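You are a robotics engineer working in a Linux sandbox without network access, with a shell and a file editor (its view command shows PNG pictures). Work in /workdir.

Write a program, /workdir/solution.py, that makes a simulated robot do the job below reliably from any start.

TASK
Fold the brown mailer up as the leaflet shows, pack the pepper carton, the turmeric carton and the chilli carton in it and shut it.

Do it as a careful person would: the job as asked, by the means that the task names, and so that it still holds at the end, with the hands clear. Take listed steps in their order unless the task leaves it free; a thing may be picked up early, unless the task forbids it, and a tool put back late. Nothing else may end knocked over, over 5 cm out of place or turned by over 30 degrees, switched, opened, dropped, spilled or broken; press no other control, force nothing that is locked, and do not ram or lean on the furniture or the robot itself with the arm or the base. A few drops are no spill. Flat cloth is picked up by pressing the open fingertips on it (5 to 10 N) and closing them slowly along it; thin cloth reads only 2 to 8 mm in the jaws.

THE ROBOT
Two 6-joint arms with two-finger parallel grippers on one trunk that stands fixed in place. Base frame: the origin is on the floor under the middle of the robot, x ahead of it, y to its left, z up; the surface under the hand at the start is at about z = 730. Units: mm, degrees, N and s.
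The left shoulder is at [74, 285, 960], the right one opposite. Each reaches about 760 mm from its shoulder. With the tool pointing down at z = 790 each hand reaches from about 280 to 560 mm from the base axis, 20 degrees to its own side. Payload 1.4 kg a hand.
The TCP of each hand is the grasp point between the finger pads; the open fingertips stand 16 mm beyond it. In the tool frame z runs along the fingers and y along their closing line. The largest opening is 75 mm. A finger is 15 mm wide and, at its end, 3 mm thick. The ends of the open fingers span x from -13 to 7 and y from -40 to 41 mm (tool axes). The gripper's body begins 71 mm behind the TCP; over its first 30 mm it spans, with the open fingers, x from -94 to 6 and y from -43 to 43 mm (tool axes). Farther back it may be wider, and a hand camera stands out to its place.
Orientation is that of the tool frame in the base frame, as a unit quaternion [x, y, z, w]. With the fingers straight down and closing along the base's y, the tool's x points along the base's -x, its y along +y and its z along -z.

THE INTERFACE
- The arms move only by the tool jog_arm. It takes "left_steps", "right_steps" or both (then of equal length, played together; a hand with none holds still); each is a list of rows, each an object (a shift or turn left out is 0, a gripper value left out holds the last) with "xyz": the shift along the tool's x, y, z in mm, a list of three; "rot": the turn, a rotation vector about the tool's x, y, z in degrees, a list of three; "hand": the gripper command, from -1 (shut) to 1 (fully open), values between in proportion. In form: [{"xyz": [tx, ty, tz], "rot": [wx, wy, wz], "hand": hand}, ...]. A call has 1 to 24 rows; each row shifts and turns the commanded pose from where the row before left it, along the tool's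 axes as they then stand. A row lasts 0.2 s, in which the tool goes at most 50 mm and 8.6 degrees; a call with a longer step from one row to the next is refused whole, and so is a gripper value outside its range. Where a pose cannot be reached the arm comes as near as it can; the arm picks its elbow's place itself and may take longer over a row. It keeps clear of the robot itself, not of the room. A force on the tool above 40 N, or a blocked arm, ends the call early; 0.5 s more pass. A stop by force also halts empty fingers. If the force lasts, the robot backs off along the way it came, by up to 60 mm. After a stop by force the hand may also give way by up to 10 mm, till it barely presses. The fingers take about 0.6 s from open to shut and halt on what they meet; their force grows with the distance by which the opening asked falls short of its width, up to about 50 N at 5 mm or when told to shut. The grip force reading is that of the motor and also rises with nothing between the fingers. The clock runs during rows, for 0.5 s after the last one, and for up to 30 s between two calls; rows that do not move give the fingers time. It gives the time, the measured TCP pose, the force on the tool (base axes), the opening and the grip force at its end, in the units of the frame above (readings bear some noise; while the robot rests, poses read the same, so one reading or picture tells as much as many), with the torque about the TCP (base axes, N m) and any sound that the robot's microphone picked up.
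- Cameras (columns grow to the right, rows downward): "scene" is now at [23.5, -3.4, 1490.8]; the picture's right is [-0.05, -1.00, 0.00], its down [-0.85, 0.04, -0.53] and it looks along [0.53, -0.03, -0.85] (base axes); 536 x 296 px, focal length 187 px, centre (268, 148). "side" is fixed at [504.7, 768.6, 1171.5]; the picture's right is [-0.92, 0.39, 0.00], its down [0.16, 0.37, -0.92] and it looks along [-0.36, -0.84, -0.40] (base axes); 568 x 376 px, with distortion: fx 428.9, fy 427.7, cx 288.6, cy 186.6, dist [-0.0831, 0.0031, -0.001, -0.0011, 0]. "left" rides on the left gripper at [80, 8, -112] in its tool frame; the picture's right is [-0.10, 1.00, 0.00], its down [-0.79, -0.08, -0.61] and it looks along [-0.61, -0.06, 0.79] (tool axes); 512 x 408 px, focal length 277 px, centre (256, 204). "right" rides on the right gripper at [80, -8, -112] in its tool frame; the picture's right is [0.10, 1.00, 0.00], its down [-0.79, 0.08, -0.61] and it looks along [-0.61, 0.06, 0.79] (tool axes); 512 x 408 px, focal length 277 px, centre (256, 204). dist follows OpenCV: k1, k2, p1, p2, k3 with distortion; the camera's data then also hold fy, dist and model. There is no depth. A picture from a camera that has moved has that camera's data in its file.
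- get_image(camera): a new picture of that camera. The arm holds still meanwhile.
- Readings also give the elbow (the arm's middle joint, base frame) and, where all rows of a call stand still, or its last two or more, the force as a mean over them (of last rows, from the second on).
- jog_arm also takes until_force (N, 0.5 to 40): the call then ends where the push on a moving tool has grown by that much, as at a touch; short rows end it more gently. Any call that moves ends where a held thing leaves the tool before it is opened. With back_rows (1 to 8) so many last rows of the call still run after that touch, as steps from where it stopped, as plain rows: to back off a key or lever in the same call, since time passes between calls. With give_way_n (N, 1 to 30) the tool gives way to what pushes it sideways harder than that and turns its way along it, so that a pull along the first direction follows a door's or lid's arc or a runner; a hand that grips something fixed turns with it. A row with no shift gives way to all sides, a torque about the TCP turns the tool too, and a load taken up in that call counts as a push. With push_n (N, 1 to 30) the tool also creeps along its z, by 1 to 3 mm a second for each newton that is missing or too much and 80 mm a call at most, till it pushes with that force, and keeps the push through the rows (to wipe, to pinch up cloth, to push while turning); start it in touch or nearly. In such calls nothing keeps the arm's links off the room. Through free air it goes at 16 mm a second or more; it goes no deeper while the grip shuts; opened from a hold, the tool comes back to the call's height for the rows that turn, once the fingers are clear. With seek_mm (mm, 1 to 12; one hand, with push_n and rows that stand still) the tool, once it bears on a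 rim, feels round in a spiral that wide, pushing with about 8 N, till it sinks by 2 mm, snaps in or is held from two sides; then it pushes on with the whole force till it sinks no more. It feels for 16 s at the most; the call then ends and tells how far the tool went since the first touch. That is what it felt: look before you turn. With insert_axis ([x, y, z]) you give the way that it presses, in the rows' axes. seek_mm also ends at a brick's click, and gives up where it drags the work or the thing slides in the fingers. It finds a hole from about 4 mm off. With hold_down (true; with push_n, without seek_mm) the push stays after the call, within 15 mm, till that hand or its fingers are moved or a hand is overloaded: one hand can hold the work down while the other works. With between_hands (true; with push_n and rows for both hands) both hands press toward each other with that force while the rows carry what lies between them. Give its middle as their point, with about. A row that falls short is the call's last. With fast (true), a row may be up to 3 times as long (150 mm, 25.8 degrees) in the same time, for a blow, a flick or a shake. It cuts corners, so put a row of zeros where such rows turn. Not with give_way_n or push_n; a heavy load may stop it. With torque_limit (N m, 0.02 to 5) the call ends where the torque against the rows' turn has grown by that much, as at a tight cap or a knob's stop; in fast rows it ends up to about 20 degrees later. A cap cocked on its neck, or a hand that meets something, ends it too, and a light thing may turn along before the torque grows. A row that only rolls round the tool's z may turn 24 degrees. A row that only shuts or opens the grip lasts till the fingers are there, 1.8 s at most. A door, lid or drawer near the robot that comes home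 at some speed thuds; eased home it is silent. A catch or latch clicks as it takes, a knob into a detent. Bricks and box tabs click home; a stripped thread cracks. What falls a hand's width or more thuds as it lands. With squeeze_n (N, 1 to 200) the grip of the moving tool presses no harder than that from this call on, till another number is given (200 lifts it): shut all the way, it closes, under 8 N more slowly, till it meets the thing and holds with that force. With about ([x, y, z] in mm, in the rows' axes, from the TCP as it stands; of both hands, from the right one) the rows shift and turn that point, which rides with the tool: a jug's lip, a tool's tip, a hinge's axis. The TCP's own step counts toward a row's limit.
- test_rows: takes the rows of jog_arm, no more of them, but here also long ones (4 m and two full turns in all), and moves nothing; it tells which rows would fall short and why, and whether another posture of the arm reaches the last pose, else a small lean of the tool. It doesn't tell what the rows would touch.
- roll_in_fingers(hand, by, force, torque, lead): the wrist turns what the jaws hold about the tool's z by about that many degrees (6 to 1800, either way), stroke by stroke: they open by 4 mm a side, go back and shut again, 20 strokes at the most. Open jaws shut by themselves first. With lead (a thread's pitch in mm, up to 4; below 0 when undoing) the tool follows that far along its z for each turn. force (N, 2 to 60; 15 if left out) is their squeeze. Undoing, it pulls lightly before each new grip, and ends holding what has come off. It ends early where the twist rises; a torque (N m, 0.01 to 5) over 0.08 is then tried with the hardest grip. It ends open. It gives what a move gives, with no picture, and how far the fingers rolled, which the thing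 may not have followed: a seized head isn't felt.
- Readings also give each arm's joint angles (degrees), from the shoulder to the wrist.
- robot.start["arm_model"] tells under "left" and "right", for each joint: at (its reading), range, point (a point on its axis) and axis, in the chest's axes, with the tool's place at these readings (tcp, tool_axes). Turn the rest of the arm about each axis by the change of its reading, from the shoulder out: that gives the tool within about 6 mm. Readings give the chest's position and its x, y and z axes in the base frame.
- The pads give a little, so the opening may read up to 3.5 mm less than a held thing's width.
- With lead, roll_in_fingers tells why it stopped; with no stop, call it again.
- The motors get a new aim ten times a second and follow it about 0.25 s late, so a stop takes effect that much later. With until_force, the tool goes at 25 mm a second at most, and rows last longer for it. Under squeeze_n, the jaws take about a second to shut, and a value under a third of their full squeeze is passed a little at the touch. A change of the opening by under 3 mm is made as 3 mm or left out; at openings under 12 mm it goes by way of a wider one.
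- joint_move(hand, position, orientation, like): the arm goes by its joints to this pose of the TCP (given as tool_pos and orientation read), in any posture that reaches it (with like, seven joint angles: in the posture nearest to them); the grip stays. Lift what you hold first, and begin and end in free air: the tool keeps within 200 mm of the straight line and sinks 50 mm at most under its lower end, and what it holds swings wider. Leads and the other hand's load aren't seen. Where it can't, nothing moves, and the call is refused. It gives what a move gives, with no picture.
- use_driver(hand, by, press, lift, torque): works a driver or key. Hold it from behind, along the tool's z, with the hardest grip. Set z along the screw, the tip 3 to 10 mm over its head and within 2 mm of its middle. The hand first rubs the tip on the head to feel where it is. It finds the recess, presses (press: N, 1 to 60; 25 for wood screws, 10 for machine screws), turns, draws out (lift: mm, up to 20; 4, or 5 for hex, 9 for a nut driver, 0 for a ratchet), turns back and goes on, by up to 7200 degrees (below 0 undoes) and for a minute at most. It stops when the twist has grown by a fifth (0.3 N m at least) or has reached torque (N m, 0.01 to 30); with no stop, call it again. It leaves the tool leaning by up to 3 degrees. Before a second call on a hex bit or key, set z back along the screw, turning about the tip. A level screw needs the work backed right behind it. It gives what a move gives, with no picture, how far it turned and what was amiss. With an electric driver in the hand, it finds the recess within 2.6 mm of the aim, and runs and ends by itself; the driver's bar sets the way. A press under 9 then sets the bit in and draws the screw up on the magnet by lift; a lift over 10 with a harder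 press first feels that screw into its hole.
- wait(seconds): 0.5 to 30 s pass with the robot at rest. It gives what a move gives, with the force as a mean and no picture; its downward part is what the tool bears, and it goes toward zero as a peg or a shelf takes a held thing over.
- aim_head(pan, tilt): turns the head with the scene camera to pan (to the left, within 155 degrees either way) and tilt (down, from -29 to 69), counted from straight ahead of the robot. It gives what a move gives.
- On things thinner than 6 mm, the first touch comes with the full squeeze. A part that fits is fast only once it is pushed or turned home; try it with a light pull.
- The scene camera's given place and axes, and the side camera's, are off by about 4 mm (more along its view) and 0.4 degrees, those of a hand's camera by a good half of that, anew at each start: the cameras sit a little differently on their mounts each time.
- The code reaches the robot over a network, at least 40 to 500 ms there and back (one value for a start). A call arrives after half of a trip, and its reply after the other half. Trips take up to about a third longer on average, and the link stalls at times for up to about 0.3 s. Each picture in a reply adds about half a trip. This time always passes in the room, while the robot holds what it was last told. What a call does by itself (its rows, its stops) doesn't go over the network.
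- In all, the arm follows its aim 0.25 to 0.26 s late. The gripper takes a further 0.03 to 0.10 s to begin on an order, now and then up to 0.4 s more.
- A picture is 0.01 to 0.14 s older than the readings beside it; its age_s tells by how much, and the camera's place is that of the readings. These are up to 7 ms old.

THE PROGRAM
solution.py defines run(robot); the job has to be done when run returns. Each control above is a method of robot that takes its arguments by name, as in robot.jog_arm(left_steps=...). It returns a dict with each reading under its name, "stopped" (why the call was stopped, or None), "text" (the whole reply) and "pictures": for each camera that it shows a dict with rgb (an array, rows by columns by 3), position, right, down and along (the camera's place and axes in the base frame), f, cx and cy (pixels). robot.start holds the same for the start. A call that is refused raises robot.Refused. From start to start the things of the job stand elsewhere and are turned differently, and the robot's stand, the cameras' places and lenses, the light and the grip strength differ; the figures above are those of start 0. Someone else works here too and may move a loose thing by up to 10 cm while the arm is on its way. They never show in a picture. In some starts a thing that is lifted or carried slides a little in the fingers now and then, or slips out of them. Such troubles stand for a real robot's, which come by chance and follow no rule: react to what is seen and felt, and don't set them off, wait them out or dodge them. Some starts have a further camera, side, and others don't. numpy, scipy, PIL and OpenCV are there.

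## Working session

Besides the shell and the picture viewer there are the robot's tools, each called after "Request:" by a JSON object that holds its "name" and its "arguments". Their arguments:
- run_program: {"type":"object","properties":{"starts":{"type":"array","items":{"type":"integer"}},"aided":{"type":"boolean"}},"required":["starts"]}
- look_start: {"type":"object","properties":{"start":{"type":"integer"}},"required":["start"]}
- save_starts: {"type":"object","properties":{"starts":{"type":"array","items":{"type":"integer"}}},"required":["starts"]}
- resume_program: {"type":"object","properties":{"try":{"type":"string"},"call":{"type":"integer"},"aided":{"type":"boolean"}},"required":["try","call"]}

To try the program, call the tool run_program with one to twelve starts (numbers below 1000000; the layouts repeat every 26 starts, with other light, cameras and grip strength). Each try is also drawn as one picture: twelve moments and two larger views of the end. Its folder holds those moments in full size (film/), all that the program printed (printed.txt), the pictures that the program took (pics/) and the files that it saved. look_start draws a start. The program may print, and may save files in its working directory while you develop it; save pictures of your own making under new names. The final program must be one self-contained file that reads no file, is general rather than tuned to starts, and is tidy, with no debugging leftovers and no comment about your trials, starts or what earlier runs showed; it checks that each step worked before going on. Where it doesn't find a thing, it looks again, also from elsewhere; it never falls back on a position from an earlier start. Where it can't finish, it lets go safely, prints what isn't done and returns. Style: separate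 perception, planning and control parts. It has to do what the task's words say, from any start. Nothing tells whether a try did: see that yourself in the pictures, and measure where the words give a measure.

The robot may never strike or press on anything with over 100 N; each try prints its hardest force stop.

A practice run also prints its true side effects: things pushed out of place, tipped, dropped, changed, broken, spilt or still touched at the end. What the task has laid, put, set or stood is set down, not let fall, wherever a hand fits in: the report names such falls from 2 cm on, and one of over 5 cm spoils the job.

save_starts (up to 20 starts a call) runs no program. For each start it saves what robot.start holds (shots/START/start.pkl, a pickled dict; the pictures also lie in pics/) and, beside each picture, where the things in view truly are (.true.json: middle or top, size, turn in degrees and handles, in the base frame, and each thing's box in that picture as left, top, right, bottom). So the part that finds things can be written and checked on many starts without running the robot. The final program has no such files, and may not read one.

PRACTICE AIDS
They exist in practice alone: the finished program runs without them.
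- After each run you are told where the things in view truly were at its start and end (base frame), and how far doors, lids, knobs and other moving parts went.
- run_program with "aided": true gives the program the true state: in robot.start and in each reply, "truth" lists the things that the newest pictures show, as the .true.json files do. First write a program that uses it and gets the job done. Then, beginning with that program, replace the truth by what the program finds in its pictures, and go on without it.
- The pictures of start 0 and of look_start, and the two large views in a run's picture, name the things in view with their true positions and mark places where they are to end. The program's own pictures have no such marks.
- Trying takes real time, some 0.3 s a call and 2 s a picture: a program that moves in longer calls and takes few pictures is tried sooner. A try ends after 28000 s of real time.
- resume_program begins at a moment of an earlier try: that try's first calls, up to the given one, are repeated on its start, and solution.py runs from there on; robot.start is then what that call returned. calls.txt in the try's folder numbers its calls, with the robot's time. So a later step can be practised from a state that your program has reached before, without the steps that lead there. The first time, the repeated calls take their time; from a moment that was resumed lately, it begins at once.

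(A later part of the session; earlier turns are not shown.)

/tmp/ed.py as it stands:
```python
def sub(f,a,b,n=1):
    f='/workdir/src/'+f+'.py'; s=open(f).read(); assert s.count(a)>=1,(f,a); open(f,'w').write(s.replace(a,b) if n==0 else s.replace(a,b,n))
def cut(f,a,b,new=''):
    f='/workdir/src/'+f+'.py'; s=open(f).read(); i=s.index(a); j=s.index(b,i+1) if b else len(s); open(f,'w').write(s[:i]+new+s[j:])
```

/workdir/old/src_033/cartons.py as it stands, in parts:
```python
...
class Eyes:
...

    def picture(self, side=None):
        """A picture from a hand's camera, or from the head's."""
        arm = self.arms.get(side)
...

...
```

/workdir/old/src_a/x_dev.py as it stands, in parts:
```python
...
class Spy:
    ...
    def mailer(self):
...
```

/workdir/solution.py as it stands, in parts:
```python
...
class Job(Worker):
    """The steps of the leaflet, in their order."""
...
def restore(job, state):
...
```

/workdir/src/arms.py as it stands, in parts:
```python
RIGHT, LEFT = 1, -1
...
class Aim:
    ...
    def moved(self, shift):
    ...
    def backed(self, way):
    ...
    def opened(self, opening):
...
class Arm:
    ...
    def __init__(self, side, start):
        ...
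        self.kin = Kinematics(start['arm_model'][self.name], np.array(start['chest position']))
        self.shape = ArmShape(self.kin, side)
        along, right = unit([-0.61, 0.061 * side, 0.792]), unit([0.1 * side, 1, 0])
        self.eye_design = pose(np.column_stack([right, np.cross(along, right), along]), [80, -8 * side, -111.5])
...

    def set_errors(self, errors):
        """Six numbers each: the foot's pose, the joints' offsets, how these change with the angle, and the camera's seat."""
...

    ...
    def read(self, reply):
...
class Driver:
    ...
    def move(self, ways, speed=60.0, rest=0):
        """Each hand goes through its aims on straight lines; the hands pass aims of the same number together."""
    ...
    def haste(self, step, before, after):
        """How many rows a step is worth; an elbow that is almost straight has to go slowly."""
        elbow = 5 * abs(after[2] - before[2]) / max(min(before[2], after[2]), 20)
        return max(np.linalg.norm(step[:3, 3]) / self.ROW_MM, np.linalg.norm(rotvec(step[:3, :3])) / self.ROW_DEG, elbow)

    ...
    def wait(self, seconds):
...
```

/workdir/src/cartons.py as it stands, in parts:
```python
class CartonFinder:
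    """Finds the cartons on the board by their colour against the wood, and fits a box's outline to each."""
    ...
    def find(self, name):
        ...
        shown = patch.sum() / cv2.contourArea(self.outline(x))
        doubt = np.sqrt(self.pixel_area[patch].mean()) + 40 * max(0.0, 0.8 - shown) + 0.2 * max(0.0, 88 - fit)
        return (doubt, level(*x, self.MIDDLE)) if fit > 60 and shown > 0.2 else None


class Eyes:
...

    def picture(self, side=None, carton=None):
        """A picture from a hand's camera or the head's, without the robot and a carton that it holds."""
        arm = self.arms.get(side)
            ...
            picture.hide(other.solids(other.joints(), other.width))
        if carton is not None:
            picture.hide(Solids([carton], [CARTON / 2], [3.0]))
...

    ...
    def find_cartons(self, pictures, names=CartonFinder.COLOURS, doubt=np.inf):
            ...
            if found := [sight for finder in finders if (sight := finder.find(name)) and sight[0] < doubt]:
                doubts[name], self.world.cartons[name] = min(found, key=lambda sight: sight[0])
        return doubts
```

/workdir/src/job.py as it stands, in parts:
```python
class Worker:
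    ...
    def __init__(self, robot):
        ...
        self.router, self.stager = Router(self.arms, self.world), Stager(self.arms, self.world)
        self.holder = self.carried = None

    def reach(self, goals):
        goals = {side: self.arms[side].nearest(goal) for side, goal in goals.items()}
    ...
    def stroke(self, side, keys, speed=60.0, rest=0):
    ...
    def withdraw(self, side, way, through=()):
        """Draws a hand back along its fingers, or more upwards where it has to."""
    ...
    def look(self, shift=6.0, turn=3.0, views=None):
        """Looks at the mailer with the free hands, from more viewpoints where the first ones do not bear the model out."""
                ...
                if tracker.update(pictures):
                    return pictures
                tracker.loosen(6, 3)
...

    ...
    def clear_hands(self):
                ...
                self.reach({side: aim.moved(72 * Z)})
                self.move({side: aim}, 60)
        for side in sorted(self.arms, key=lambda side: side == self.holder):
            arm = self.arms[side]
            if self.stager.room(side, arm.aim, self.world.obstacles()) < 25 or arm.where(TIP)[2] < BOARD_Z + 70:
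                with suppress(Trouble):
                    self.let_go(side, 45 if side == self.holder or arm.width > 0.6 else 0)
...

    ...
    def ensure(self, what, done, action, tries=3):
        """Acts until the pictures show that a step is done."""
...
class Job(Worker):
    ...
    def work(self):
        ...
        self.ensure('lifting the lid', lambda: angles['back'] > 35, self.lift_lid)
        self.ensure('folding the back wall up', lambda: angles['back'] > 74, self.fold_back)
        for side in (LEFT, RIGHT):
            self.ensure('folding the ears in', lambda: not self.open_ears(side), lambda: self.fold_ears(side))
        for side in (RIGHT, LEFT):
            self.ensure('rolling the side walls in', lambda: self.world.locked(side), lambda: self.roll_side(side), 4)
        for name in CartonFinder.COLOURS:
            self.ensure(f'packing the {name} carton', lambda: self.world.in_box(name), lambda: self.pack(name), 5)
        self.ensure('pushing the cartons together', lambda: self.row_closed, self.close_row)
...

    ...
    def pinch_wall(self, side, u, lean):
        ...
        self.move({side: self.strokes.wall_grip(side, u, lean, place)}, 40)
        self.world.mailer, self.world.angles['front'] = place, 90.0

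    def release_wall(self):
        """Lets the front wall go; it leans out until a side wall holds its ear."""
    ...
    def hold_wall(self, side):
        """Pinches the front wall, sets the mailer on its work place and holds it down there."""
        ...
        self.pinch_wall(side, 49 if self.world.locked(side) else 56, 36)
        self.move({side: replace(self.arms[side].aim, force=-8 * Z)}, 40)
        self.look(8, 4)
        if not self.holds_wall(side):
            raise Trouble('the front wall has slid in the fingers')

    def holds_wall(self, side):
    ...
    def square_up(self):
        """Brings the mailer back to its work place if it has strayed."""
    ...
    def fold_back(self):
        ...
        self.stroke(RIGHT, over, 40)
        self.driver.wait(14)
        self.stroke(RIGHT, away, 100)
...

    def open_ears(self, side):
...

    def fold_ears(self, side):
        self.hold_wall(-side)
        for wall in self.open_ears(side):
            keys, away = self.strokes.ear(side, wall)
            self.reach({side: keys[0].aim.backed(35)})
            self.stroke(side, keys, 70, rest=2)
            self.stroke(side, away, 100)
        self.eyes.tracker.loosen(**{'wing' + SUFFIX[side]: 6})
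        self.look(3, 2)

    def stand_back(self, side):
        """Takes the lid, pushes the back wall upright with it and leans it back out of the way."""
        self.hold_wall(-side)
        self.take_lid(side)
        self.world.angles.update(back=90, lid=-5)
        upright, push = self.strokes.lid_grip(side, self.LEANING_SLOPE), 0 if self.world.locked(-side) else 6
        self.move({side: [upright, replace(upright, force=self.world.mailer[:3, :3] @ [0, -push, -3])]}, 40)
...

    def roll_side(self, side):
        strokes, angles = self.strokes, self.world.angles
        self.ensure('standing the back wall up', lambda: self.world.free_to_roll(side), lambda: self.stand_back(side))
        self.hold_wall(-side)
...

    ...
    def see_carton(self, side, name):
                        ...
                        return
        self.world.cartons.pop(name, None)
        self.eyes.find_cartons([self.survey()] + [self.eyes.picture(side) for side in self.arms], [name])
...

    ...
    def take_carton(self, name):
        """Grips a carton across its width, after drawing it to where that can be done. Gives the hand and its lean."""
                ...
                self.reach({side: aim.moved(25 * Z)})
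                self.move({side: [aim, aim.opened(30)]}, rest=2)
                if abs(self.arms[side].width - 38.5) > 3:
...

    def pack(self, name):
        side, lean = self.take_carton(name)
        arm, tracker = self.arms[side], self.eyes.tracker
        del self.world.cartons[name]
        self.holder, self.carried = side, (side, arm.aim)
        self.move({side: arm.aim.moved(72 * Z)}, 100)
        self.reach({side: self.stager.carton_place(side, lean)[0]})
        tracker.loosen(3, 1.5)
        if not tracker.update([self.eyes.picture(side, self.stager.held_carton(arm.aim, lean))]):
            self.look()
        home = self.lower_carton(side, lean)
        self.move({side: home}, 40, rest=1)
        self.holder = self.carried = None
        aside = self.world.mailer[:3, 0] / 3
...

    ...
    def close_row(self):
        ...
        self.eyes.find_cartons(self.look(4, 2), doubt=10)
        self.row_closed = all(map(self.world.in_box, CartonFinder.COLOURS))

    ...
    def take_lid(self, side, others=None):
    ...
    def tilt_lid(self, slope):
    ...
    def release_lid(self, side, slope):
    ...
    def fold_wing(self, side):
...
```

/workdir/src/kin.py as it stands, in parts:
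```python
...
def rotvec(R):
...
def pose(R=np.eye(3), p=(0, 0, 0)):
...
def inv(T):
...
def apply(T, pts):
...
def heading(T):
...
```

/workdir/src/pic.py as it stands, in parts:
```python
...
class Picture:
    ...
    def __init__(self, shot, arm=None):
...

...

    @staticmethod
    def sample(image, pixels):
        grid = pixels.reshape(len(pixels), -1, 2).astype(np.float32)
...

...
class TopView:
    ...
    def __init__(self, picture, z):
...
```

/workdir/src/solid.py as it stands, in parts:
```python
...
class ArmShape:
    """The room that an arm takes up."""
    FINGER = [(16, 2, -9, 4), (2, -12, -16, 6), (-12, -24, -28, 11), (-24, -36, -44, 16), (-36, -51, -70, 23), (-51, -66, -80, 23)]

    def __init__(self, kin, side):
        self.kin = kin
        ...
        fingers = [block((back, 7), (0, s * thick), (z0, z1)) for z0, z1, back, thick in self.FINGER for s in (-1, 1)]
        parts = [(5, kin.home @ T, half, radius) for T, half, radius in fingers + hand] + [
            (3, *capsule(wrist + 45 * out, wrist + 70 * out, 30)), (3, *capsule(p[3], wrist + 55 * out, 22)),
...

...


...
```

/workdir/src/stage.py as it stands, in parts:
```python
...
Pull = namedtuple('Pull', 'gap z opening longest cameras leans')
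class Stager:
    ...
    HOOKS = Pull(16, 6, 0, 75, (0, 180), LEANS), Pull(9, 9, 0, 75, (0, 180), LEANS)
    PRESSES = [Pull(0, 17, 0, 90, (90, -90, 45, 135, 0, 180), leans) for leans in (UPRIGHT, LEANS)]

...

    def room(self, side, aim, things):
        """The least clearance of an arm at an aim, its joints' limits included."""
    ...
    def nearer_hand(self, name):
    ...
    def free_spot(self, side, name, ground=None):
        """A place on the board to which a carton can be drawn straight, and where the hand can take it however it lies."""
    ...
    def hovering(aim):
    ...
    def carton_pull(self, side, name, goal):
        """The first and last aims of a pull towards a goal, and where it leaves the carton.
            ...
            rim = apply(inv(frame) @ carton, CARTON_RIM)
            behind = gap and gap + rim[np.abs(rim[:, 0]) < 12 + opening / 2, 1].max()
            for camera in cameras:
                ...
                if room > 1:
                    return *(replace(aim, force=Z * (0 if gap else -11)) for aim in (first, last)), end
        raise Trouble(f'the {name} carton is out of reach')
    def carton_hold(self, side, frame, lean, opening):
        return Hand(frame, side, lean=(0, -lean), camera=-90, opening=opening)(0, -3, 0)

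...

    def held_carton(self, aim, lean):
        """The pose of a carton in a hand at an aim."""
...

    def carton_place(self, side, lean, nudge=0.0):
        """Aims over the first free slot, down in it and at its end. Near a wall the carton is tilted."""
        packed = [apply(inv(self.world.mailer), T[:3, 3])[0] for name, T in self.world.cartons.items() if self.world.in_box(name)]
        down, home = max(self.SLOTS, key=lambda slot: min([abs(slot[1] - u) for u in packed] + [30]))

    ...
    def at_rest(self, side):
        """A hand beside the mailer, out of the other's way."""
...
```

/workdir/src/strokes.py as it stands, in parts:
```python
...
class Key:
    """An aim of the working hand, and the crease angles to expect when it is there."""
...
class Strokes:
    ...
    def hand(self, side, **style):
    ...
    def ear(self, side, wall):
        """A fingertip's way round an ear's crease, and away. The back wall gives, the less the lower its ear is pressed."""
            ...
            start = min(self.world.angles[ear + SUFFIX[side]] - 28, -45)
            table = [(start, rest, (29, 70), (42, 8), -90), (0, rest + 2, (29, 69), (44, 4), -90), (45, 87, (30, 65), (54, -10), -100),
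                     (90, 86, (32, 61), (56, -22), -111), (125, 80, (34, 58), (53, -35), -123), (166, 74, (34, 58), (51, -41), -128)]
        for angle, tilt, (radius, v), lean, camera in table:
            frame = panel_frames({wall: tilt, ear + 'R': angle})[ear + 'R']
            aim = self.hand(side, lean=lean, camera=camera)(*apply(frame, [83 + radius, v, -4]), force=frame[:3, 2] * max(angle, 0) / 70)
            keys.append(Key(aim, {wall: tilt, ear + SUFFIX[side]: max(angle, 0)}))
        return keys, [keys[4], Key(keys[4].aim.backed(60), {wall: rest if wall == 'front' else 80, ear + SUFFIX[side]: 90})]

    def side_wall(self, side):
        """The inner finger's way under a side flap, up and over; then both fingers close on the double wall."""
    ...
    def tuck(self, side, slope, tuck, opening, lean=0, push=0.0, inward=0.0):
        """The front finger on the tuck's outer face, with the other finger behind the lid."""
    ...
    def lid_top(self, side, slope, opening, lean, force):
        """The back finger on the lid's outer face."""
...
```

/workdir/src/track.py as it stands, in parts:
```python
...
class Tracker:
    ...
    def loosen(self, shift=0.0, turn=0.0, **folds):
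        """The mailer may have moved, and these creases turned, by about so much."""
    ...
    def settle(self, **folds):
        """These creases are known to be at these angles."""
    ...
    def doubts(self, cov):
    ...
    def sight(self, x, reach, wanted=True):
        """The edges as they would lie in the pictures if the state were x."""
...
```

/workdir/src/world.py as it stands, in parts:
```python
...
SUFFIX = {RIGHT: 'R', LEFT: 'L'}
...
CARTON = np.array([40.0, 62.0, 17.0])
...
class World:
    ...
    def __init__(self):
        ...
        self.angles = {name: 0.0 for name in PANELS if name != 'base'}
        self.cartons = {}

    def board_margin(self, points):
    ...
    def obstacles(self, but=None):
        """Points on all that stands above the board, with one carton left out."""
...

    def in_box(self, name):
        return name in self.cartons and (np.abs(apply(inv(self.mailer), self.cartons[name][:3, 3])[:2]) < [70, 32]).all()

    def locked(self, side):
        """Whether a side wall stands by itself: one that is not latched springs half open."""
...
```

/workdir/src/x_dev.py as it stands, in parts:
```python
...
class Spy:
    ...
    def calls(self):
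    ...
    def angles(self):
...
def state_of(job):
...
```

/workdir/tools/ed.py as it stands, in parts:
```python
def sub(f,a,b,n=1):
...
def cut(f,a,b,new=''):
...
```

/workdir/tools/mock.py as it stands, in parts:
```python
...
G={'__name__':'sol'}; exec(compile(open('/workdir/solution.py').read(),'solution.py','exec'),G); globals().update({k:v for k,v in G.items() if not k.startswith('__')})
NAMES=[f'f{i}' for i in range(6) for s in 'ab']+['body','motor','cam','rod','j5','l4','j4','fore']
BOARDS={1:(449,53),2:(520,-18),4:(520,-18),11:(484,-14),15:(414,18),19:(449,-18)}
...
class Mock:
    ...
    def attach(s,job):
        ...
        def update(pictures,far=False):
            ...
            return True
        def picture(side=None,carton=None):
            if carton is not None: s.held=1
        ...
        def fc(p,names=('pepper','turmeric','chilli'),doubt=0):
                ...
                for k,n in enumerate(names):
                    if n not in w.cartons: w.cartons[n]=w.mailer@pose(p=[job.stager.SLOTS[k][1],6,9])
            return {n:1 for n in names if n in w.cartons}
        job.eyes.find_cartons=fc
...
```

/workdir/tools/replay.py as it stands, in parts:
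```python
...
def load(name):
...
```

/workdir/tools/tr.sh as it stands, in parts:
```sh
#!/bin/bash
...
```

```bash
cd /workdir && for s in 28 29 31 32 33 36 39 40 41 44 46 48; do echo -n "$s: "; sed -n '/== folding the back/,/== rolling/p' runs/047_start$s/trace.txt | grep -v " look" | grep -o " back=[0-9]*\|bearL=[-0-9]*" | tr '\n' ' ' | cut -c1-200; echo; done; for s in 28 29 31 32 33 36 39 40 41 44 46 48; do echo -n "$s: "; sed -n '/== rolling/,/== packing/p' runs/047_start$s/trace.txt | grep -v " look" | grep -o " back=[0-9]*\|== [a-z]*" | tr '\n' ' ' | cut -c1-200; echo; done
```

```text
28:  back=131 bearL=-14  back=151 bearL=-29  back=159  back=98  back=94 bearL=172  back=79 bearL=90  back=81  back=71  back=75 

29:  back=129 bearL=-14  back=150 bearL=-26  back=158  back=97  back=92 bearL=172  back=77 bearL=92  back=80  back=73 

31:  back=130 bearL=-13  back=150 bearL=-27  back=158  back=97  back=94 bearL=171  back=79 bearL=89  back=74 

32:  back=130 bearL=-14  back=150 bearL=-28  back=159  back=98  back=93 bearL=172  back=78 bearL=90  back=80  back=70  back=74 

33:  back=129 bearL=-13  back=150 bearL=-24  back=157  back=97  back=92 bearL=46 bearL=20  back=82 bearL=172  back=76 bearL=90  back=77  back=79  back=70  back=74 

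36:  back=132  back=152 bearL=-16  back=160 bearL=-30  back=98  back=94 bearL=43 bearL=14  back=92  back=86  back=79 bearL=172 bearL=92  back=82  back=80 

39:  back=129 bearL=-13  back=150 bearL=-24  back=157  back=96  back=93 bearL=172  back=78 bearL=90  back=79  back=71  back=73 

40:  back=130 bearL=-14  back=150 bearL=-26  back=158  back=97  back=92 bearL=172  back=76 bearL=90  back=78  back=80  back=74 

41:  back=130 bearL=-14  back=151 bearL=-26  back=158  back=97  back=93 bearL=172  back=77 bearL=90  back=79  back=71  back=74 

44:  back=132 bearL=-13  back=150 bearL=-23  back=157  back=96  back=92 bearL=52 bearL=24  back=86 bearL=171  back=78 bearL=90  back=80  back=77 

46:  back=132 bearL=-15  back=152 bearL=-35  back=162  back=96 bearL=45  back=93 bearL=13  back=68  back=78 bearL=172  back=76 bearL=91  back=78  back=81  back=77 

48:  back=132 bearL=-11  back=147 bearL=-5  back=113  back=83  back=78  back=73 bearL=49  back=91 bearL=22  back=77 bearL=168  back=58 bearL=88  back=60  back=57 

28: == rolling == standing  back=71  back=91  back=84  back=88 == rolling == packing 

29: == rolling == standing  back=92  back=85  back=88 == rolling == packing 

31: == rolling == standing  back=72  back=90  back=83  back=85  back=88 == rolling == packing 

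32: == rolling == standing  back=91  back=84  back=85  back=88 == rolling == packing 

33: == rolling == standing  back=92  back=84  back=88 == rolling == packing 

36: == rolling == standing  back=78  back=92  back=85  back=88 == rolling == packing 

39: == rolling == standing  back=91  back=84  back=85  back=88 == rolling == packing 

40: == rolling == standing  back=92  back=84  back=88 == rolling == packing 

41: == rolling == standing  back=72  back=90  back=84  back=85  back=88 == rolling == packing 

44: == rolling == standing  back=92  back=85  back=88 == rolling == packing 

46: == rolling == standing  back=92  back=84  back=88 == rolling == standing == packing 

48: == rolling == standing  back=63  back=90  back=76 == rolling == standing  back=72  back=90  back=76  back=86  back=92  back=75 
```

```bash
cd /workdir && for s in 29 39 40 41 44; do echo "-- $s"; W=200 tools/tr.sh 047_start$s "== shutting" 75 | tail -10 | grep -v "go_to_view"; done
```

```text
-- 29
#284 644s shut_lid/release_lid M398,17,-92 wingL=94 |l [130  25 104] F[-3 -4  3] w56
#285 646s shut_lid/tilt_lid M398,16,-93 tilt1 lid=27 |r [59 34 83] F[ 0  2 -0] w3
#289 652s look44 ll 0.86 1.1s dM[10.1 -2.6 -0.4] topL=91:-6 wingL=94:+0 lid=27:-1 tuck=0:+4
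#291 659s shut_lid M396,15,-92 tuck=119 |l [ 13 -16 106] F[ 2 -4  2] w44
#292 661s shut_lid M399,15,-93 tuck=109 |l [ 11 -25 107] F[ 1 -2  1] w36
#293 664s shut_lid/release_lid M400,15,-94 wingR=103 |r [131   4  91] F[-2  0 -3] w56
#295 670s shut_lid M405,13,-93 lid=68 |l [ 10 -35  54] F[-0 -0  3] w36
#296 674s shut_lid M401,13,-92 lid=90 tuck=90 |l [ 12 -54  54] F[ 1 -2  2] w50
#297 676s withdraw/shift M400,14,-92 |l [ 60  -3 155] F[-0 -1 -2] w50
#301 681s look45 rl 0.84 1.4s dM[10.  -2.9 -0.3] innerL=88:+5 topL=91:-6 lid=90:-2 wingR=103:-5 tuck?=90:-3
-- 39
#273 580s shut_lid/release_lid M382,-20,-92 wingL=92 |l [129  24 106] F[-1 -3  1] w56
#274 582s shut_lid/tilt_lid M383,-20,-93 tilt1 back=92 lid=26 |r [58 33 80] F[-0  0  3] w3
#278 588s look42 ll 0.88 1.3s dM[-4.7  1.4 -0. ] wingL=92:-1 lid=26:-1 tuck=0:+5
#280 595s shut_lid M383,-21,-92 lid=28 tuck=110 |l [ 15 -17 109] F[ 1 -3  3] w44
#281 596s shut_lid M386,-22,-93 tuck=105 |l [ 13 -24 109] F[ 1 -1  1] w36
#282 599s shut_lid/release_lid M386,-22,-94 wingR=103 |r [130   6  91] F[ 0  1 -3] w56
#284 605s shut_lid M391,-25,-93 lid=63 |l [  9 -35  59] F[0 0 3] w36
#285 608s shut_lid M383,-22,-91 lid=89 tuck=91 |l [ 13 -58  55] F[ 1 -2  3] w50
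#286 610s withdraw/shift M382,-22,-91 |l [ 59  -6 157] F[-1  1 -1] w50
#290 614s look43 rl 0.88 1.0s dM[-5.   1.1 -0. ] lid=89:-2 wingR=103:-5 tuck?=91:-4
-- 40
#275 514s shut_lid/release_lid M373,-24,-92 wingL=93 |l [132  25 103] F[-1 -1 -1] w56
#276 515s shut_lid/tilt_lid M375,-23,-93 tilt1 lid=26 |r [57 29 80] F[ 0 -1  4] w4
#280 520s look44 ll 0.84 1.1s dM[0.1 3.7 0.2] wingL=93:-2 lid=26:-1 tuck=0:+5
#282 527s shut_lid M375,-23,-92 tuck=113 |l [ 17 -16 109] F[ 3 -3  2] w44
#283 528s shut_lid M377,-24,-93 tuck=107 |l [ 14 -25 109] F[-2  4  1] w36
#284 530s shut_lid/release_lid M379,-25,-94 wingR=103 |r [128   3  91] F[-2 -2 -0] w56
#286 536s shut_lid M382,-27,-94 lid=67 tuck=105 |l [ 10 -37  56] F[ 0 -0  3] w36
#287 539s shut_lid M376,-25,-95 lid=90 tuck=89 |l [ 15 -57  54] F[ 0 -1  1] w50
#288 541s withdraw/shift M376,-25,-95 |l [ 61  -6 157] F[-1  2 -1] w50
#292 545s look45 rl 0.89 1.4s dM[-0.   2.4 -0.2] innerL=89:+4 topL=90:-4 lid=90:-3 tuck?=89:-3 wingR=103:-5
-- 41
#280 556s shut_lid/release_lid M388,-29,-93 wingL=93 |l [132  25 104] F[ 1  0 -1] w56
#281 558s shut_lid/tilt_lid M388,-29,-93 tilt1 lid=26 |r [58 30 81] F[0 1 3] w4
#285 563s look42 ll 0.84 1.4s dM[-9.1 -7.   0.2] topL=93:-7 wingL=93:-1 lid=27:-1 tuck=0:+4
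#287 570s shut_lid M388,-30,-93 tuck=120 |l [ 15 -14 106] F[-2  0  4] w44
#288 571s shut_lid M390,-30,-94 tuck=111 |l [ 14 -23 106] F[-0  0  1] w36
#289 574s shut_lid/release_lid M390,-31,-94 wingR=103 |r [130   2  90] F[-1 -0 -4] w56
#291 580s shut_lid M391,-31,-94 lid=68 |l [ 13 -38  53] F[ 0 -0  4] w36
#292 583s shut_lid M389,-31,-93 lid=91 tuck=88 |l [ 16 -55  53] F[ 1 -2  5] w50
#293 585s withdraw/shift M389,-31,-93 |l [ 63  -3 154] F[-1  1 -2] w50
#297 589s look43 rl 0.84 1.0s dM[-9.4 -8.4  1. ] topL=93:-7 innerL=87:+6 lid=91:-3 wingR=103:-5 tuck?=88:-1
-- 44
#305 637s shut_lid/release_lid M390,2,-91 wingL=93 |l [128  21 105] F[-1  0 -1] w56
#306 638s shut_lid/tilt_lid M391,1,-93 tilt1 back=92 lid=27 |r [58 29 81] F[ 1 -0  4] w4
#310 644s look46 ll 0.86 0.8s dM[-3.8 -3.7  0.3] topL=90:-4 topR=90:-4 wingL=93:-0 lid=27:-1 tuck=-0:+4
#312 650s shut_lid M391,0,-92 tuck=113 |l [ 14 -18 107] F[ 4 -5  1] w44
#313 652s shut_lid M393,0,-93 tuck=107 |l [ 11 -26 107] F[0 1 1] w36
#314 654s shut_lid/release_lid M394,-1,-93 wingR=103 |r [131   0  90] F[ 0 -0 -1] w56
#316 660s shut_lid M399,-4,-94 lid=66 tuck=104 |l [  7 -36  57] F[-0  1  3] w36
#317 664s shut_lid M393,-2,-92 lid=90 tuck=90 |l [ 12 -58  54] F[ 1 -2  2] w50
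#318 665s withdraw/shift M393,-2,-92 |l [ 61  -5 154] F[ 1 -1 -2] w50
#322 670s look47 rl 0.83 1.1s dM[-4.2 -3.8 -0. ] topL=90:-4 topR=90:-4 lid=90:-3 wingR=103:-5 tuck?=90:-2
```

```bash
cd /workdir/tools && cat > /tmp/p1.py <<'E'
from ed import *
# a load in the arm's shape
sub('solid','''    """The room that an arm takes up."""''','''    """The room that an arm takes up, with what it carries."""''')
sub('solid','def __init__(self, kin, side):','def __init__(self, kin, side, load=()):')
sub('solid','for T, half, radius in fingers + hand]','for T, half, radius in [*fingers, *hand, *load]]')
sub('arms','''        self.shape = ArmShape(self.kin, side)
''','''        self.carry()
''')
sub('arms','''    def set_errors(self''','''    def carry(self, *load):
        """From now on these solids, given in the tool's frame, ride with the hand."""
        self.shape = ArmShape(self.kin, self.side, load)

    def set_errors(self''')
sub('cartons','''def picture(self, side=None, carton=None):
        """A picture from a hand's camera or the head's, without the robot and a carton that it holds."""''','''def picture(self, side=None):
        """A picture from a hand's camera or the head's, without the robot and what it carries."""''')
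cut('cartons','        if carton is not None:','        return picture')
cut('stage','    def held_carton','    def carton_place','''    def held_carton(self, lean):
        """A gripped carton as a solid in the tool's frame."""
        return inv(self.carton_hold(RIGHT, np.eye(4), lean, 0).pose()), CARTON / 2, 2.0

''')
sub('stage','opening=opening)(0, -3, 0)','opening=opening)(0, -3, -3.5)')
# slow near stretch
cut('arms','        elbow = 5 * abs','    @staticmethod\n    def split','''        elbow = max(min(before[2], after[2]), 20)
        shift, turn = np.linalg.norm(step[:3, 3]) / self.ROW_MM, np.linalg.norm(rotvec(step[:3, :3])) / self.ROW_DEG
        return max(shift * max(50 / elbow, 1) ** 2, turn, 5 * abs(after[2] - before[2]) / elbow)

''')
# packed cartons ride with the mailer
sub('world','''        self.cartons = {}
''','''        self.cartons, self.packed = {}, {}

    def note_carton(self, name, place=None):
        """A carton lies on the board, or in the mailer, with which it then rides; without a place it is lost from sight."""
        self.cartons.pop(name, None)
        self.packed.pop(name, None)
        if place is not None:
            local = inv(self.mailer) @ place
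            if (np.abs(local[:2, 3]) < [72, 36]).all():
                self.packed[name] = local
            else:
                self.cartons[name] = place
''')
cut('world','    def in_box','    def locked')
sub('stage','packed = [apply(inv(self.world.mailer), T[:3, 3])[0] for name, T in self.world.cartons.items() if self.world.in_box(name)]\n        down, home = max(self.SLOTS, key=lambda slot: min([abs(slot[1] - u) for u in packed] + [30]))',
 'down, home = max(self.SLOTS, key=lambda slot: min([abs(slot[1] - T[0, 3]) for T in self.world.packed.values()] + [30]))')
sub('cartons','''                doubts[name], self.world.cartons[name] = min(found, key=lambda sight: sight[0])
''','''                doubts[name], place = min(found, key=lambda sight: sight[0])
                self.world.note_carton(name, place)
''')
sub('cartons','40 * max(0.0, 0.8 - shown) +','40 * max(0.0, 0.8 - shown, shown - 1.08) +')
sub('job','lambda: self.world.in_box(name)','lambda: name in self.world.packed')
sub('job','self.row_closed = all(map(self.world.in_box, CartonFinder.COLOURS))','self.row_closed = len(self.world.packed) == len(CartonFinder.COLOURS)')
sub('job','self.world.cartons.pop(name, None)','self.world.note_carton(name)')
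# ears
sub('job','self.driver.wait(14)','self.driver.wait(5)')
sub('job',"angles['back'] > 74","angles['back'] > 78")
cut('strokes',"            table = [(start, rest","        for angle, tilt","""            table = [(start, rest, (29, 61), (42, 8), -90), (0, rest + 2, (30, 61), (44, 4), -90), (45, 87, (34, 64), (54, -10), -100),
                     (90, 85, (34, 65), (56, -22), -111), (125, 80, (34, 60), (53, -35), -123), (166, 74, (34, 58), (51, -41), -128)]
""")
E
python3 /tmp/p1.py; grep -n "in_box\|held_carton" ../src/*.py; cat ../src/pic.py | sed -n 1,75p
```

```text
../src/job.py:439:        if not tracker.update([self.eyes.picture(side, self.stager.held_carton(arm.aim, lean))]):
../src/stage.py:144:    def held_carton(self, lean):


STEP_SCALE = np.array([0.05, 0.012, 0.04])


def blur(image, sigma):
    return cv2.GaussianBlur(image.astype(np.float32), (0, 0), sigma)


class Picture:
    """A picture, the pose of its camera, and which of its pixels the robot's own parts leave free."""

    def __init__(self, shot, arm=None):
        U, _, Vt = np.linalg.svd(np.column_stack([shot['right'], shot['down'], shot['along']]))
        self.camera, self.arm = pose(U @ Vt, shot['position']), arm
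        if arm:
            self.joints, self.opening = arm.joints(), arm.width
            self.follow_arm(np.zeros(6))
        self.f, self.centre = shot['f'], np.array([shot['cx'], shot['cy']]) - 0.5
        self.logs = np.log(blur(shot['rgb'], 0.7) + 8)
        self.tones = self.logs @ np.float32([[1 / 3, 1 / 3, 1 / 3], [1, -1.45, 0.45], [1, 0, -1]]).T
        self.free = np.ones(self.logs.shape[:2], np.float32)

    def follow_arm(self, wobble):
        """Places a hand's camera by the arm's present calibration."""
        self.tool = self.arm.pose_at(self.joints) @ nudge(np.zeros(3), wobble)
        self.camera = self.tool @ self.arm.eye

    def project(self, points):
        """Pixels and depths of points."""
        local = apply(inv(self.camera), points)
        depth = np.maximum(local[..., 2], 1.0)
        return local[..., :2] / depth[..., None] * self.f + self.centre, depth

    def on_plane(self, pixels, z):
        rays = (pixels - self.centre) / self.f @ self.camera[:3, :2].T + self.camera[:3, 2]
        return self.camera[:3, 3] + rays * (z - self.camera[2, 3]) / np.minimum(rays[..., 2:], -1e-3)

    @staticmethod
    def sample(image, pixels):
        grid = pixels.reshape(len(pixels), -1, 2).astype(np.float32)
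        return cv2.remap(image, grid, None, cv2.INTER_LINEAR).reshape(pixels.shape[:-1] + image.shape[2:])

    def edge_maps(self):
        """For twelve directions, how surely an edge across that direction passes near each pixel."""
        slopes = np.array([cv2.Sobel(blur(self.tones, 0.8), -1, *order) / 3 / STEP_SCALE for order in ((1, 0), (0, 1))])
        free, maps = cv2.erode(self.free, np.ones((7, 7)), borderValue=0), []
        for angle in np.arange(12) * np.pi / 12:
            c, s = np.cos(angle), np.sin(angle)
            across, along = (np.linalg.norm(a * slopes[0] + b * slopes[1], axis=2) for a, b in ((c, s), (-s, c)))
            edge = blur(cv2.dilate(np.tanh(np.maximum(across - 2 * along - 0.3, 0)) * free, np.ones((3, 3))), 1.5)
            maps.append((edge - blur(edge, 12)) * free)
        return np.dstack(maps)

    def hide(self, solids):
        """Marks the pixels that these solids cover."""
        points, radii = solids.beads()
        pixels, depth = self.project(points)
        for k in range(len(solids.radii)):
            own = (solids.owner == k) & (depth > radii + 20)
            if own.any():
                ring = np.array([(np.cos(a), np.sin(a)) for a in np.arange(8) * np.pi / 4])
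                rim = pixels[own, None] + ((radii[own] + 2) * self.f / depth[own] + 2)[:, None, None] * ring
                cv2.fillConvexPoly(self.free, cv2.convexHull(np.clip(rim, -3e3, 3e3).reshape(-1, 2).astype(np.int32)), 0.0)


class TopView:
    """A picture laid out on the board's plane, where flat things are found by their pattern."""
    STEP = 3.0
    AREA = np.array([[-100.0, -750.0], [1200.0, 750.0]])

    def __init__(self, picture, z):
        self.picture, self.z = picture, z
        x, y = np.meshgrid(*[np.arange(lo, hi, self.STEP) for lo, hi in self.AREA.T])
        self.points = np.dstack([x, y, np.full_like(x, z)])
```

```bash
cd /workdir/tools && cat > /tmp/p2.py <<'E'
from ed import *
sub('job','''            self.ensure('folding the ears in', lambda: not self.open_ears(side), lambda: self.fold_ears(side))
''','''            self.fold_ears(side)
''')
cut('job','    def fold_ears','    def stand_back','''    def fold_ears(self, side):
        self.ensure('folding the ears in', lambda: not self.open_ears(side), lambda: self.fold_ear(side), 6)

    def fold_ear(self, side):
        self.hold_wall(-side)
        for wall in self.open_ears(side)[:1]:
            keys, away = self.strokes.ear(side, wall)
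            self.reach({side: keys[0].aim.backed(35)})
            self.stroke(side, keys, 70, rest=2)
            self.stroke(side, away, 100)
            self.eyes.tracker.loosen(**{'wing' + SUFFIX[side]: 6})
            self.look(4, 2.5)
            if wall in self.open_ears(side):
                self.release_wall()

''')
sub('job','''        self.world.mailer, self.world.angles['front'] = place, 90.0
''','''        self.world.mailer = place
        self.eyes.tracker.settle(front=90.0)
''')
sub('job','''force=-8 * Z)}, 40)
        self.look(8, 4)
''','''force=-8 * Z)}, 40)
        if self.world.angles['outer' + SUFFIX[-side]] < 25:
            self.eyes.tracker.loosen(**{ear + SUFFIX[-side]: 7 for ear in ('fear', 'bear') if self.world.angles[ear + SUFFIX[-side]] > 30})
        self.look(8, 4)
''')
sub('job','''        self.ensure('standing the back wall up',''','''        self.hold_wall(-side)
        if angles['outer' + SUFFIX[side]] < 25:
            self.fold_ears(side)
        self.ensure('standing the back wall up',''')
cut('strokes',"            keys.append(Key(aim, {wall: tilt","    def side_wall","""            keys.append(Key(aim, {ear + SUFFIX[side]: max(angle, 0)}))
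        return keys, [keys[4], Key(keys[4].aim.backed(60), {ear + SUFFIX[side]: 90, **({'back': 80} if wall == 'back' else {})})]

""")
cut('job','    def pack(self','        home = self.lower_carton','''    def pack(self, name):
        self.square_up()
        side, lean = self.take_carton(name)
        arm, tracker = self.arms[side], self.eyes.tracker
        self.world.note_carton(name)
        self.holder, self.carried = side, (side, arm.aim)
        self.move({side: arm.aim.moved(72 * Z)}, 100)
        arm.carry(self.stager.held_carton(lean))
        self.reach({side: self.stager.carton_place(side, lean)[0].moved(-35 * self.world.mailer[:3, 1])})
        tracker.loosen(3, 1.5)
        if not tracker.update([self.eyes.picture(side)]):
            self.look()
''')
sub('job','''        self.holder = self.carried = None
        aside''','''        self.holder = self.carried = None
        arm.carry()
        aside''')
sub('job','''                self.move({side: aim}, 60)
        for side in sorted''','''                self.move({side: aim.backed(0)}, 60)
        for side in sorted''')
sub('job','''        for side in sorted(self.arms, key=lambda side: side == self.holder):
            arm = self.arms[side]
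''','''        for side in sorted(self.arms, key=lambda side: side == self.holder):
            arm = self.arms[side]
            arm.carry()
''')
sub('job','self.move({side: [aim, aim.opened(30)]}, rest=2)','''touching = replace(aim, force=-2.5 * Z)
                self.move({side: [touching, touching.opened(30)]}, rest=2)''')
E
python3 /tmp/p2.py; cd ..; tools/mk.sh dev; sed -i 's/def picture(side=None,carton=None):/def picture(side=None):/; /if carton is not None: s.held=1/d' tools/mock.py; python3 - <<'E'
import re
s=open('/workdir/tools/mock.py').read()
s=s.replace("if n not in w.cartons: w.cartons[n]=w.mailer@pose(p=[job.stager.SLOTS[k][1],6,9])","if n not in w.cartons: w.packed[n]=pose(p=[job.stager.SLOTS[k][1],6,9])")
s=s.replace("return {n:1 for n in names if n in w.cartons}","return {n:1 for n in names if n in w.cartons or n in w.packed}")
s=s.replace("['body','motor','cam','rod','j5','l4','j4','fore']","['body','motor','cam','rod','j5','l4','j4','fore','x']")
open('/workdir/tools/mock.py','w').write(s)
E
(START=5,6 python3 tools/mock.py > /tmp/m1.txt 2>&1 &); START=7,20 python3 tools/mock.py 2>&1 | tail -40; sleep 5; cat /tmp/m1.txt
```

```text
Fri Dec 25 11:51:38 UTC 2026
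######## start 7
  27s pull_carton/reach    !!lm=2j4
 214s fold_ears/fold_ear.1    !!lm=2j3
 263s fold_ears/fold_ear.1    !!rm=2j3
 267s go_to_view/reach    !!rm=3j3
ALL DONE 559.6999999999928
cpu 31
######## start 20
 455s work/pack         !!rm=2j3
ALL DONE 567.6999999999941
cpu 30
######## start 5
   3s survey/reach      !!lm=4j4
 408s pack/reach        !!rm=1j3
ALL DONE 580.1999999999953
cpu 30
######## start 6
ALL DONE 580.0999999999956
cpu 30
```

```bash
cd /workdir && W=200 tools/tr.sh 047_start36 "== packing" 30; cat > tools/t_pull.py <<'E'
import sys,pickle,time
sys.path.insert(0,'/workdir/tools')
import numpy as np
G={'__name__':'sol'}; exec(compile(open('/workdir/solution.py').read(),'solution.py','exec'),G); globals().update({k:v for k,v in G.items() if not k.startswith('__')})
import glob
def job_cp(run,n):
    st=pickle.load(open(glob.glob(f'/workdir/runs/{run}/cp_{n:03d}.pkl')[0],'rb'))
    class R:
        start=pickle.load(open(f'/workdir/runs/{run}/log.pkl','rb'))['start']
    job=Job(R); restore(job,st); return job,st
E
ls runs/047_start36/cp*
```

```text
#206 470s == packing the pepper carton
#209 492s cartons pepper ~1 at[184. 120.] d[-9.2  3.4  0.2]
#209 492s TROUBLE the pepper carton is out of reach
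#210 507s withdraw/shift M383,-31,-87 |l [ 144 -165   73] F[ 0 -1 -1] w45
#211 508s clear_hands/shift M383,-31,-87 |r [210 -41 197] F[-1 -0 -2] w74
#212 510s clear_hands/shift M383,-31,-87 |l [ 144 -165  123] F[-2  2  0] w45
#215 514s look37 rl 0.87 0.2s dM[-3.2 -3.5 -0.4] tuck=-0:+4
#218 518s look38 rl 0.90 0.2s dM[-4.  -3.6 -0.1] tuck=-0:+6
#218 518s == packing the pepper carton
#219 521s TROUBLE the pepper carton is out of reach
#220 534s clear_hands/shift M383,-31,-87 |r [209 -40 196] F[-0 -1 -2] w74
#221 536s clear_hands/shift M383,-31,-87 |l [47 17 69] F[-0 -0 -2] w75
#224 537s look39 rl 0.86 0.2s dM[-3.3 -3.4 -0.4] tuck=-0:+6
#227 541s look40 rl 0.88 0.2s dM[-3.5 -3.4 -0.1] tuck=-0:+6
runs/047_start36/cp_000.pkl
runs/047_start36/cp_011.pkl
runs/047_start36/cp_086.pkl
runs/047_start36/cp_105.pkl
runs/047_start36/cp_115.pkl
runs/047_start36/cp_133.pkl
runs/047_start36/cp_140.pkl
runs/047_start36/cp_159.pkl
runs/047_start36/cp_183.pkl
runs/047_start36/cp_206.pkl
runs/047_start36/cp_218.pkl
```

```bash
cd /workdir/tools && cat > /tmp/p3.py <<'E'
from ed import *
sub('stage','[Pull(0, 17, 0, 90,','[Pull(-11, 17, 0, 90,')
sub('stage','behind = gap and gap + rim[np.abs(rim[:, 0]) < 12 + opening / 2, 1].max()','behind = gap + (gap > 0) * rim[np.abs(rim[:, 0]) < 12 + opening / 2, 1].max()')
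sub('stage','force=Z * (0 if gap else -11)','force=-11 * (gap < 0) * Z')
E
python3 /tmp/p3.py; cd ..; tools/mk.sh dev; cat > /tmp/t1.py <<'E'
exec(open('/workdir/tools/t_pull.py').read())
job,st=job_cp('047_start36',218)
w=job.world; T0=w.cartons['pepper'].copy(); print(T0[:2,3],heading(T0), w.board[:2,3])
for d in [(0,0),(9,-3),(-6,0),(0,15),(0,-15),(-15,0)]:
    w.cartons['pepper']=T0.copy(); w.cartons['pepper'][:2,3]+=d
    side=job.stager.nearer_hand('pepper'); t=time.time()
    goal=job.stager.free_spot(side,'pepper')
    try:
        a,b,end=job.stager.carton_pull(side,'pepper',goal)
        things=w.obstacles(but='pepper')
        print(d,goal,'first',a.point,a.R[:,2].round(2)*10,a.R[:,0].round(2)*10,a.force,'last',b.point,end,[round(job.stager.room(side,x,things)) for x in (a,a.moved(25*Z),job.stager.hovering(a),b)],round(time.time()-t))
    except Trouble as e: print(d,goal,e,round(time.time()-t))
E
python3 /tmp/t1.py
```

```text
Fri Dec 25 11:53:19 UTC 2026
[174.8 123.4] 50.25000000000001 [446.8 -14.8]
(0, 0) [350. 160.] first [185.5 125.6 757. ] [-2.6 -2.6 -9.3] [-9.4 -1.6  3.1] [ -0.  -0. -11.] last [273.6 144.  757. ] [262.8 141.8] [9, 4, 5, 15] 1
(9, -3) [350. 160.] first [194.5 122.9 757. ] [-2.5 -2.7 -9.3] [-9.3 -1.9  3.1] [ -0.  -0. -11.] last [282.  143.8 757. ] [271.3 141.2] [17, 12, 13, 22] 1
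(-6, 0) [350. 160.] first [179.5 125.6 757. ] [-5.7  4.6 -6.8] [-5.8 -8.2 -0.7] [ -0.  -0. -11.] last [267.7 143.4 757. ] [257.  141.2] [12, 5, 7, 27] 13
(0, 15) [350. 160.] first [185.7 139.7 757. ] [-2.1 -0.3 -9.8] [-9.7 -1.2  2.1] [ -0.  -0. -11.] last [275.  150.7 757. ] [264.1 149.4] [8, 4, 5, 16] 1
(0, -15) [350. 160.] first [185.3 111.5 757. ] [-3.3 -3.1 -8.9] [-8.9 -2.2  4. ] [ -0.  -0. -11.] last [271.6 136.9 757. ] [261.1 133.8] [11, 4, 6, 14] 1
(-15, 0) [350. 160.] the pepper carton is out of reach 14
```

```bash
cd /workdir/tools && cat > /tmp/p4.py <<'E'
from ed import *
sub('stage','behind = gap + (gap > 0) * rim[np.abs(rim[:, 0]) < 12 + opening / 2, 1].max()','behind = rim[np.abs(rim[:, 0]) < 12 + opening / 2, 1].max() + gap if gap > 0 else rim[np.abs(rim[:, 0]) < 3, 1].min() - gap')
E
python3 /tmp/p4.py; cd ..; cat > /tmp/e2.py <<'E'
def EXPERIMENT(self):
    strokes=self.strokes
    self.take_lid(LEFT, {RIGHT: self.stager.at_rest(RIGHT)})
    self.holder = LEFT
    self.tilt_lid(self.LID_SLOPE)
    slope = self.fold_wing(RIGHT)
    self.release_lid(LEFT, slope)
    self.holder = RIGHT
    self.release_lid(LEFT, self.fold_wing(LEFT))
    self.tilt_lid(self.TUCK_SLOPE)
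    self.look()
    slope = self.world.angles['back'] + self.world.angles['lid']
    pickle.dump(dict(state_of(self), things=self.spy.things, calls=self.spy.calls(), model=self.spy.start['arm_model'], key=self.spy.last['left_tool_pos']), open(f'cp_{self.spy.calls():03d}.pkl', 'wb'))
    self.reach({LEFT: strokes.tuck(LEFT, slope, -35, 44).aim})
    self.stroke(LEFT, [strokes.tuck(LEFT, slope, tuck, 44, push=push) for tuck, push in ((0, 0), (35, 2), (65, 3), (95, 4.5), (112, 5))])
    self.stroke(LEFT, [strokes.tuck(LEFT, slope, 118, 44, push=5)], rest=1)
    for w in (38,34,30,26):
        self.stroke(LEFT, [strokes.tuck(LEFT, slope, 118, w, push=4)], rest=2)
    self.stroke(LEFT, [strokes.tuck(LEFT, slope, 118, 26)], rest=2)
    self.robot.get_image(camera='right')
    self.release_lid(RIGHT, slope)
    self.holder = None
    self.reach({RIGHT: self.stager.at_rest(RIGHT)})
    self.robot.get_image(camera='right')
    for slope, lean in ((132, 12), (144, 22), (150,26), (157, 30)):
        self.stroke(LEFT, [strokes.tuck(LEFT, slope, 118, 26, lean, inward=0) ], 40)
    self.robot.get_image(camera='right')
    self.stroke(LEFT, [strokes.lid_top(LEFT, *key) for key in ((159, 36, 10, 2), (165, 50, 0, 2), (180, 50, -5, 6))], 40, rest=2)
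    self.withdraw(LEFT, 115)
    self.world.angles['lid'] = 90
    self.eyes.tracker.loosen(lid=9)
    self.look(8, 4)
E
python3 - <<'E'
import pickle,glob
# old checkpoints know no packed cartons
for f in ['/workdir/runs/047_start28/cp_281.pkl']:
    s=pickle.load(open(f,'rb')); print(s['world'].keys(), s['own'])
    s['world']['packed']={}; s['world']['cartons']={}
    pickle.dump(s,open(f,'wb'))
E
EXP=/tmp/e2.py tools/mk.sh dev - 047_start28:281
```

```text
dict_keys(['board', 'mailer', 'angles', 'cartons']) {'holder': None, 'carried': None, 'row_closed': True}
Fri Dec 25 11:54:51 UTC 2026
```

Request:
{"name": "resume_program", "arguments": {"try": "047_start28", "call": 281, "aided": true}}

```text
start 28: the program ran to its end; ended at 621 s after 47 calls; force stops 0; side effects: none; picture: runs/048_start28/film.png
truly, at the start (base frame, mm): brown mailer middle [472.0, -66.0, 741.0], turned -45.0 degrees; pepper carton middle [385.0, 172.0, 748.0], turned -72.0 degrees; brown mailer inside top [474.0, -63.0, 742.0], turned -45.0 degrees; turmeric carton middle [704.0, -135.0, 748.0], turned -22.0 degrees; chilli carton middle [714.0, -325.0, 748.0], turned -17.0 degrees; brown mailer left inner wall middle [353.0, 53.0, 741.0], turned to -0.0 degrees (shut 90.0, open 0.0); brown mailer left wall top middle [372.0, 33.0, 741.0], turned to -0.0 degrees (shut 90.0, open 0.0); brown mailer left front ear middle [349.0, -43.0, 741.0], turned to -0.0 degrees (shut 90.0, open 0.0); brown mailer left outer wall middle [392.0, 13.0, 741.0], turned to 0.0 degrees (shut 90.0, open 0.0); brown mailer front wall middle [421.0, -116.0, 741.0], turned to 0.0 degrees (shut 90.0, open 0.0); brown mailer left back ear middle [448.0, 57.0, 741.0], turned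 to 0.0 degrees (shut 90.0, open 0.0); brown mailer right front ear middle [495.0, -188.0, 741.0], turned to -0.0 degrees (shut 90.0, open 0.0); brown mailer left lid wing middle [505.0, 104.0, 741.0], turned to 0.0 degrees (shut 90.0, open 0.0); brown mailer back wall middle [523.0, -15.0, 741.0], turned to -0.0 degrees (shut 90.0, open 0.0); sample parcel work board middle [520.0, -18.0, 735.0], turned -45.0 degrees; brown mailer right outer wall middle [551.0, -145.0, 741.0], turned to 0.0 degrees (shut 90.0, open 0.0)
truly, at the end (base frame, mm): brown mailer middle [401.0, 0.0, 741.0], turned -92.0 degrees; pepper carton middle [411.0, 40.0, 750.0], turned -90.0 degrees; brown mailer inside top [405.0, 0.0, 742.0], turned -92.0 degrees; turmeric carton middle [409.0, -1.0, 750.0], turned -90.0 degrees; chilli carton middle [405.0, -46.0, 750.0], turned -93.0 degrees; brown mailer right wall top middle [397.0, -83.0, 793.0], turned to 88.4 degrees (shut 90.0, open 0.0); brown mailer left wall top middle [404.0, 84.0, 793.0], turned to 90.1 degrees (shut 90.0, open 0.0); brown mailer right lid wing middle [397.0, -73.0, 775.0], turned to 103.3 degrees (shut 90.0, open 0.0); brown mailer right front ear middle [371.0, -82.0, 766.0], turned to 89.4 degrees (shut 90.0, open 0.0); brown mailer right inner wall middle [398.0, -81.0, 768.0], turned to 90.8 degrees (shut 90.0, open 0.0); brown mailer right outer wall middle [397.0, -86.0, 767.0], turned to 89.5 degrees (shut 90.0, open 0.0); brown mailer left front ear middle [378.0, 85.0, 766.0], turned to 89.4 degrees (shut 90.0, open 0.0); brown mailer left lid wing middle [403.0, 77.0, 774.0], turned to 91.8 degrees (shut 90.0, open 0.0); brown mailer lid middle [401.0, 0.0, 793.0], turned to 88.1 degrees (shut 90.0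, open 0.0); brown mailer left inner wall middle [404.0, 81.0, 768.0], turned to 89.1 degrees (shut 90.0, open 0.0); brown mailer left outer wall middle [404.0, 86.0, 767.0], turned to 89.5 degrees (shut 90.0, open 0.0)
truly, parts that move: brown mailer left inner wall turns from 90 (shut) to 0 (open) degrees: -0 at the start, -0 to 106.9 on the way, 89.1 at the end; brown mailer left wall top turns from 90 (shut) to 0 (open) degrees: -0 at the start, -0.8 to 100.6 on the way, 90.1 at the end; brown mailer left front ear turns from 90 (shut) to 0 (open) degrees: -0 at the start, -4.2 to 172 on the way, 89.4 at the end; brown mailer left outer wall turns from 90 (shut) to 0 (open) degrees: 0 at the start, -0.1 to 90.5 on the way, 89.5 at the end; brown mailer front wall turns from 90 (shut) to 0 (open) degrees: 0 at the start, 0 to 146.6 on the way, 89 at the end; brown mailer left back ear turns from 90 (shut) to 0 (open) degrees: 0 at the start, -55.4 to 172 on the way, 89.4 at the end; brown mailer right front ear turns from 90 (shut) to 0 (open) degrees: -0 at the start, -15.8 to 172 on the way, 89.4 at the end; brown mailer left lid wing turns from 90 (shut) to 0 (open) degrees: 0 at the start, -5 to 172 on the way, 91.8 at the end
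ALL DONE 620.1
```

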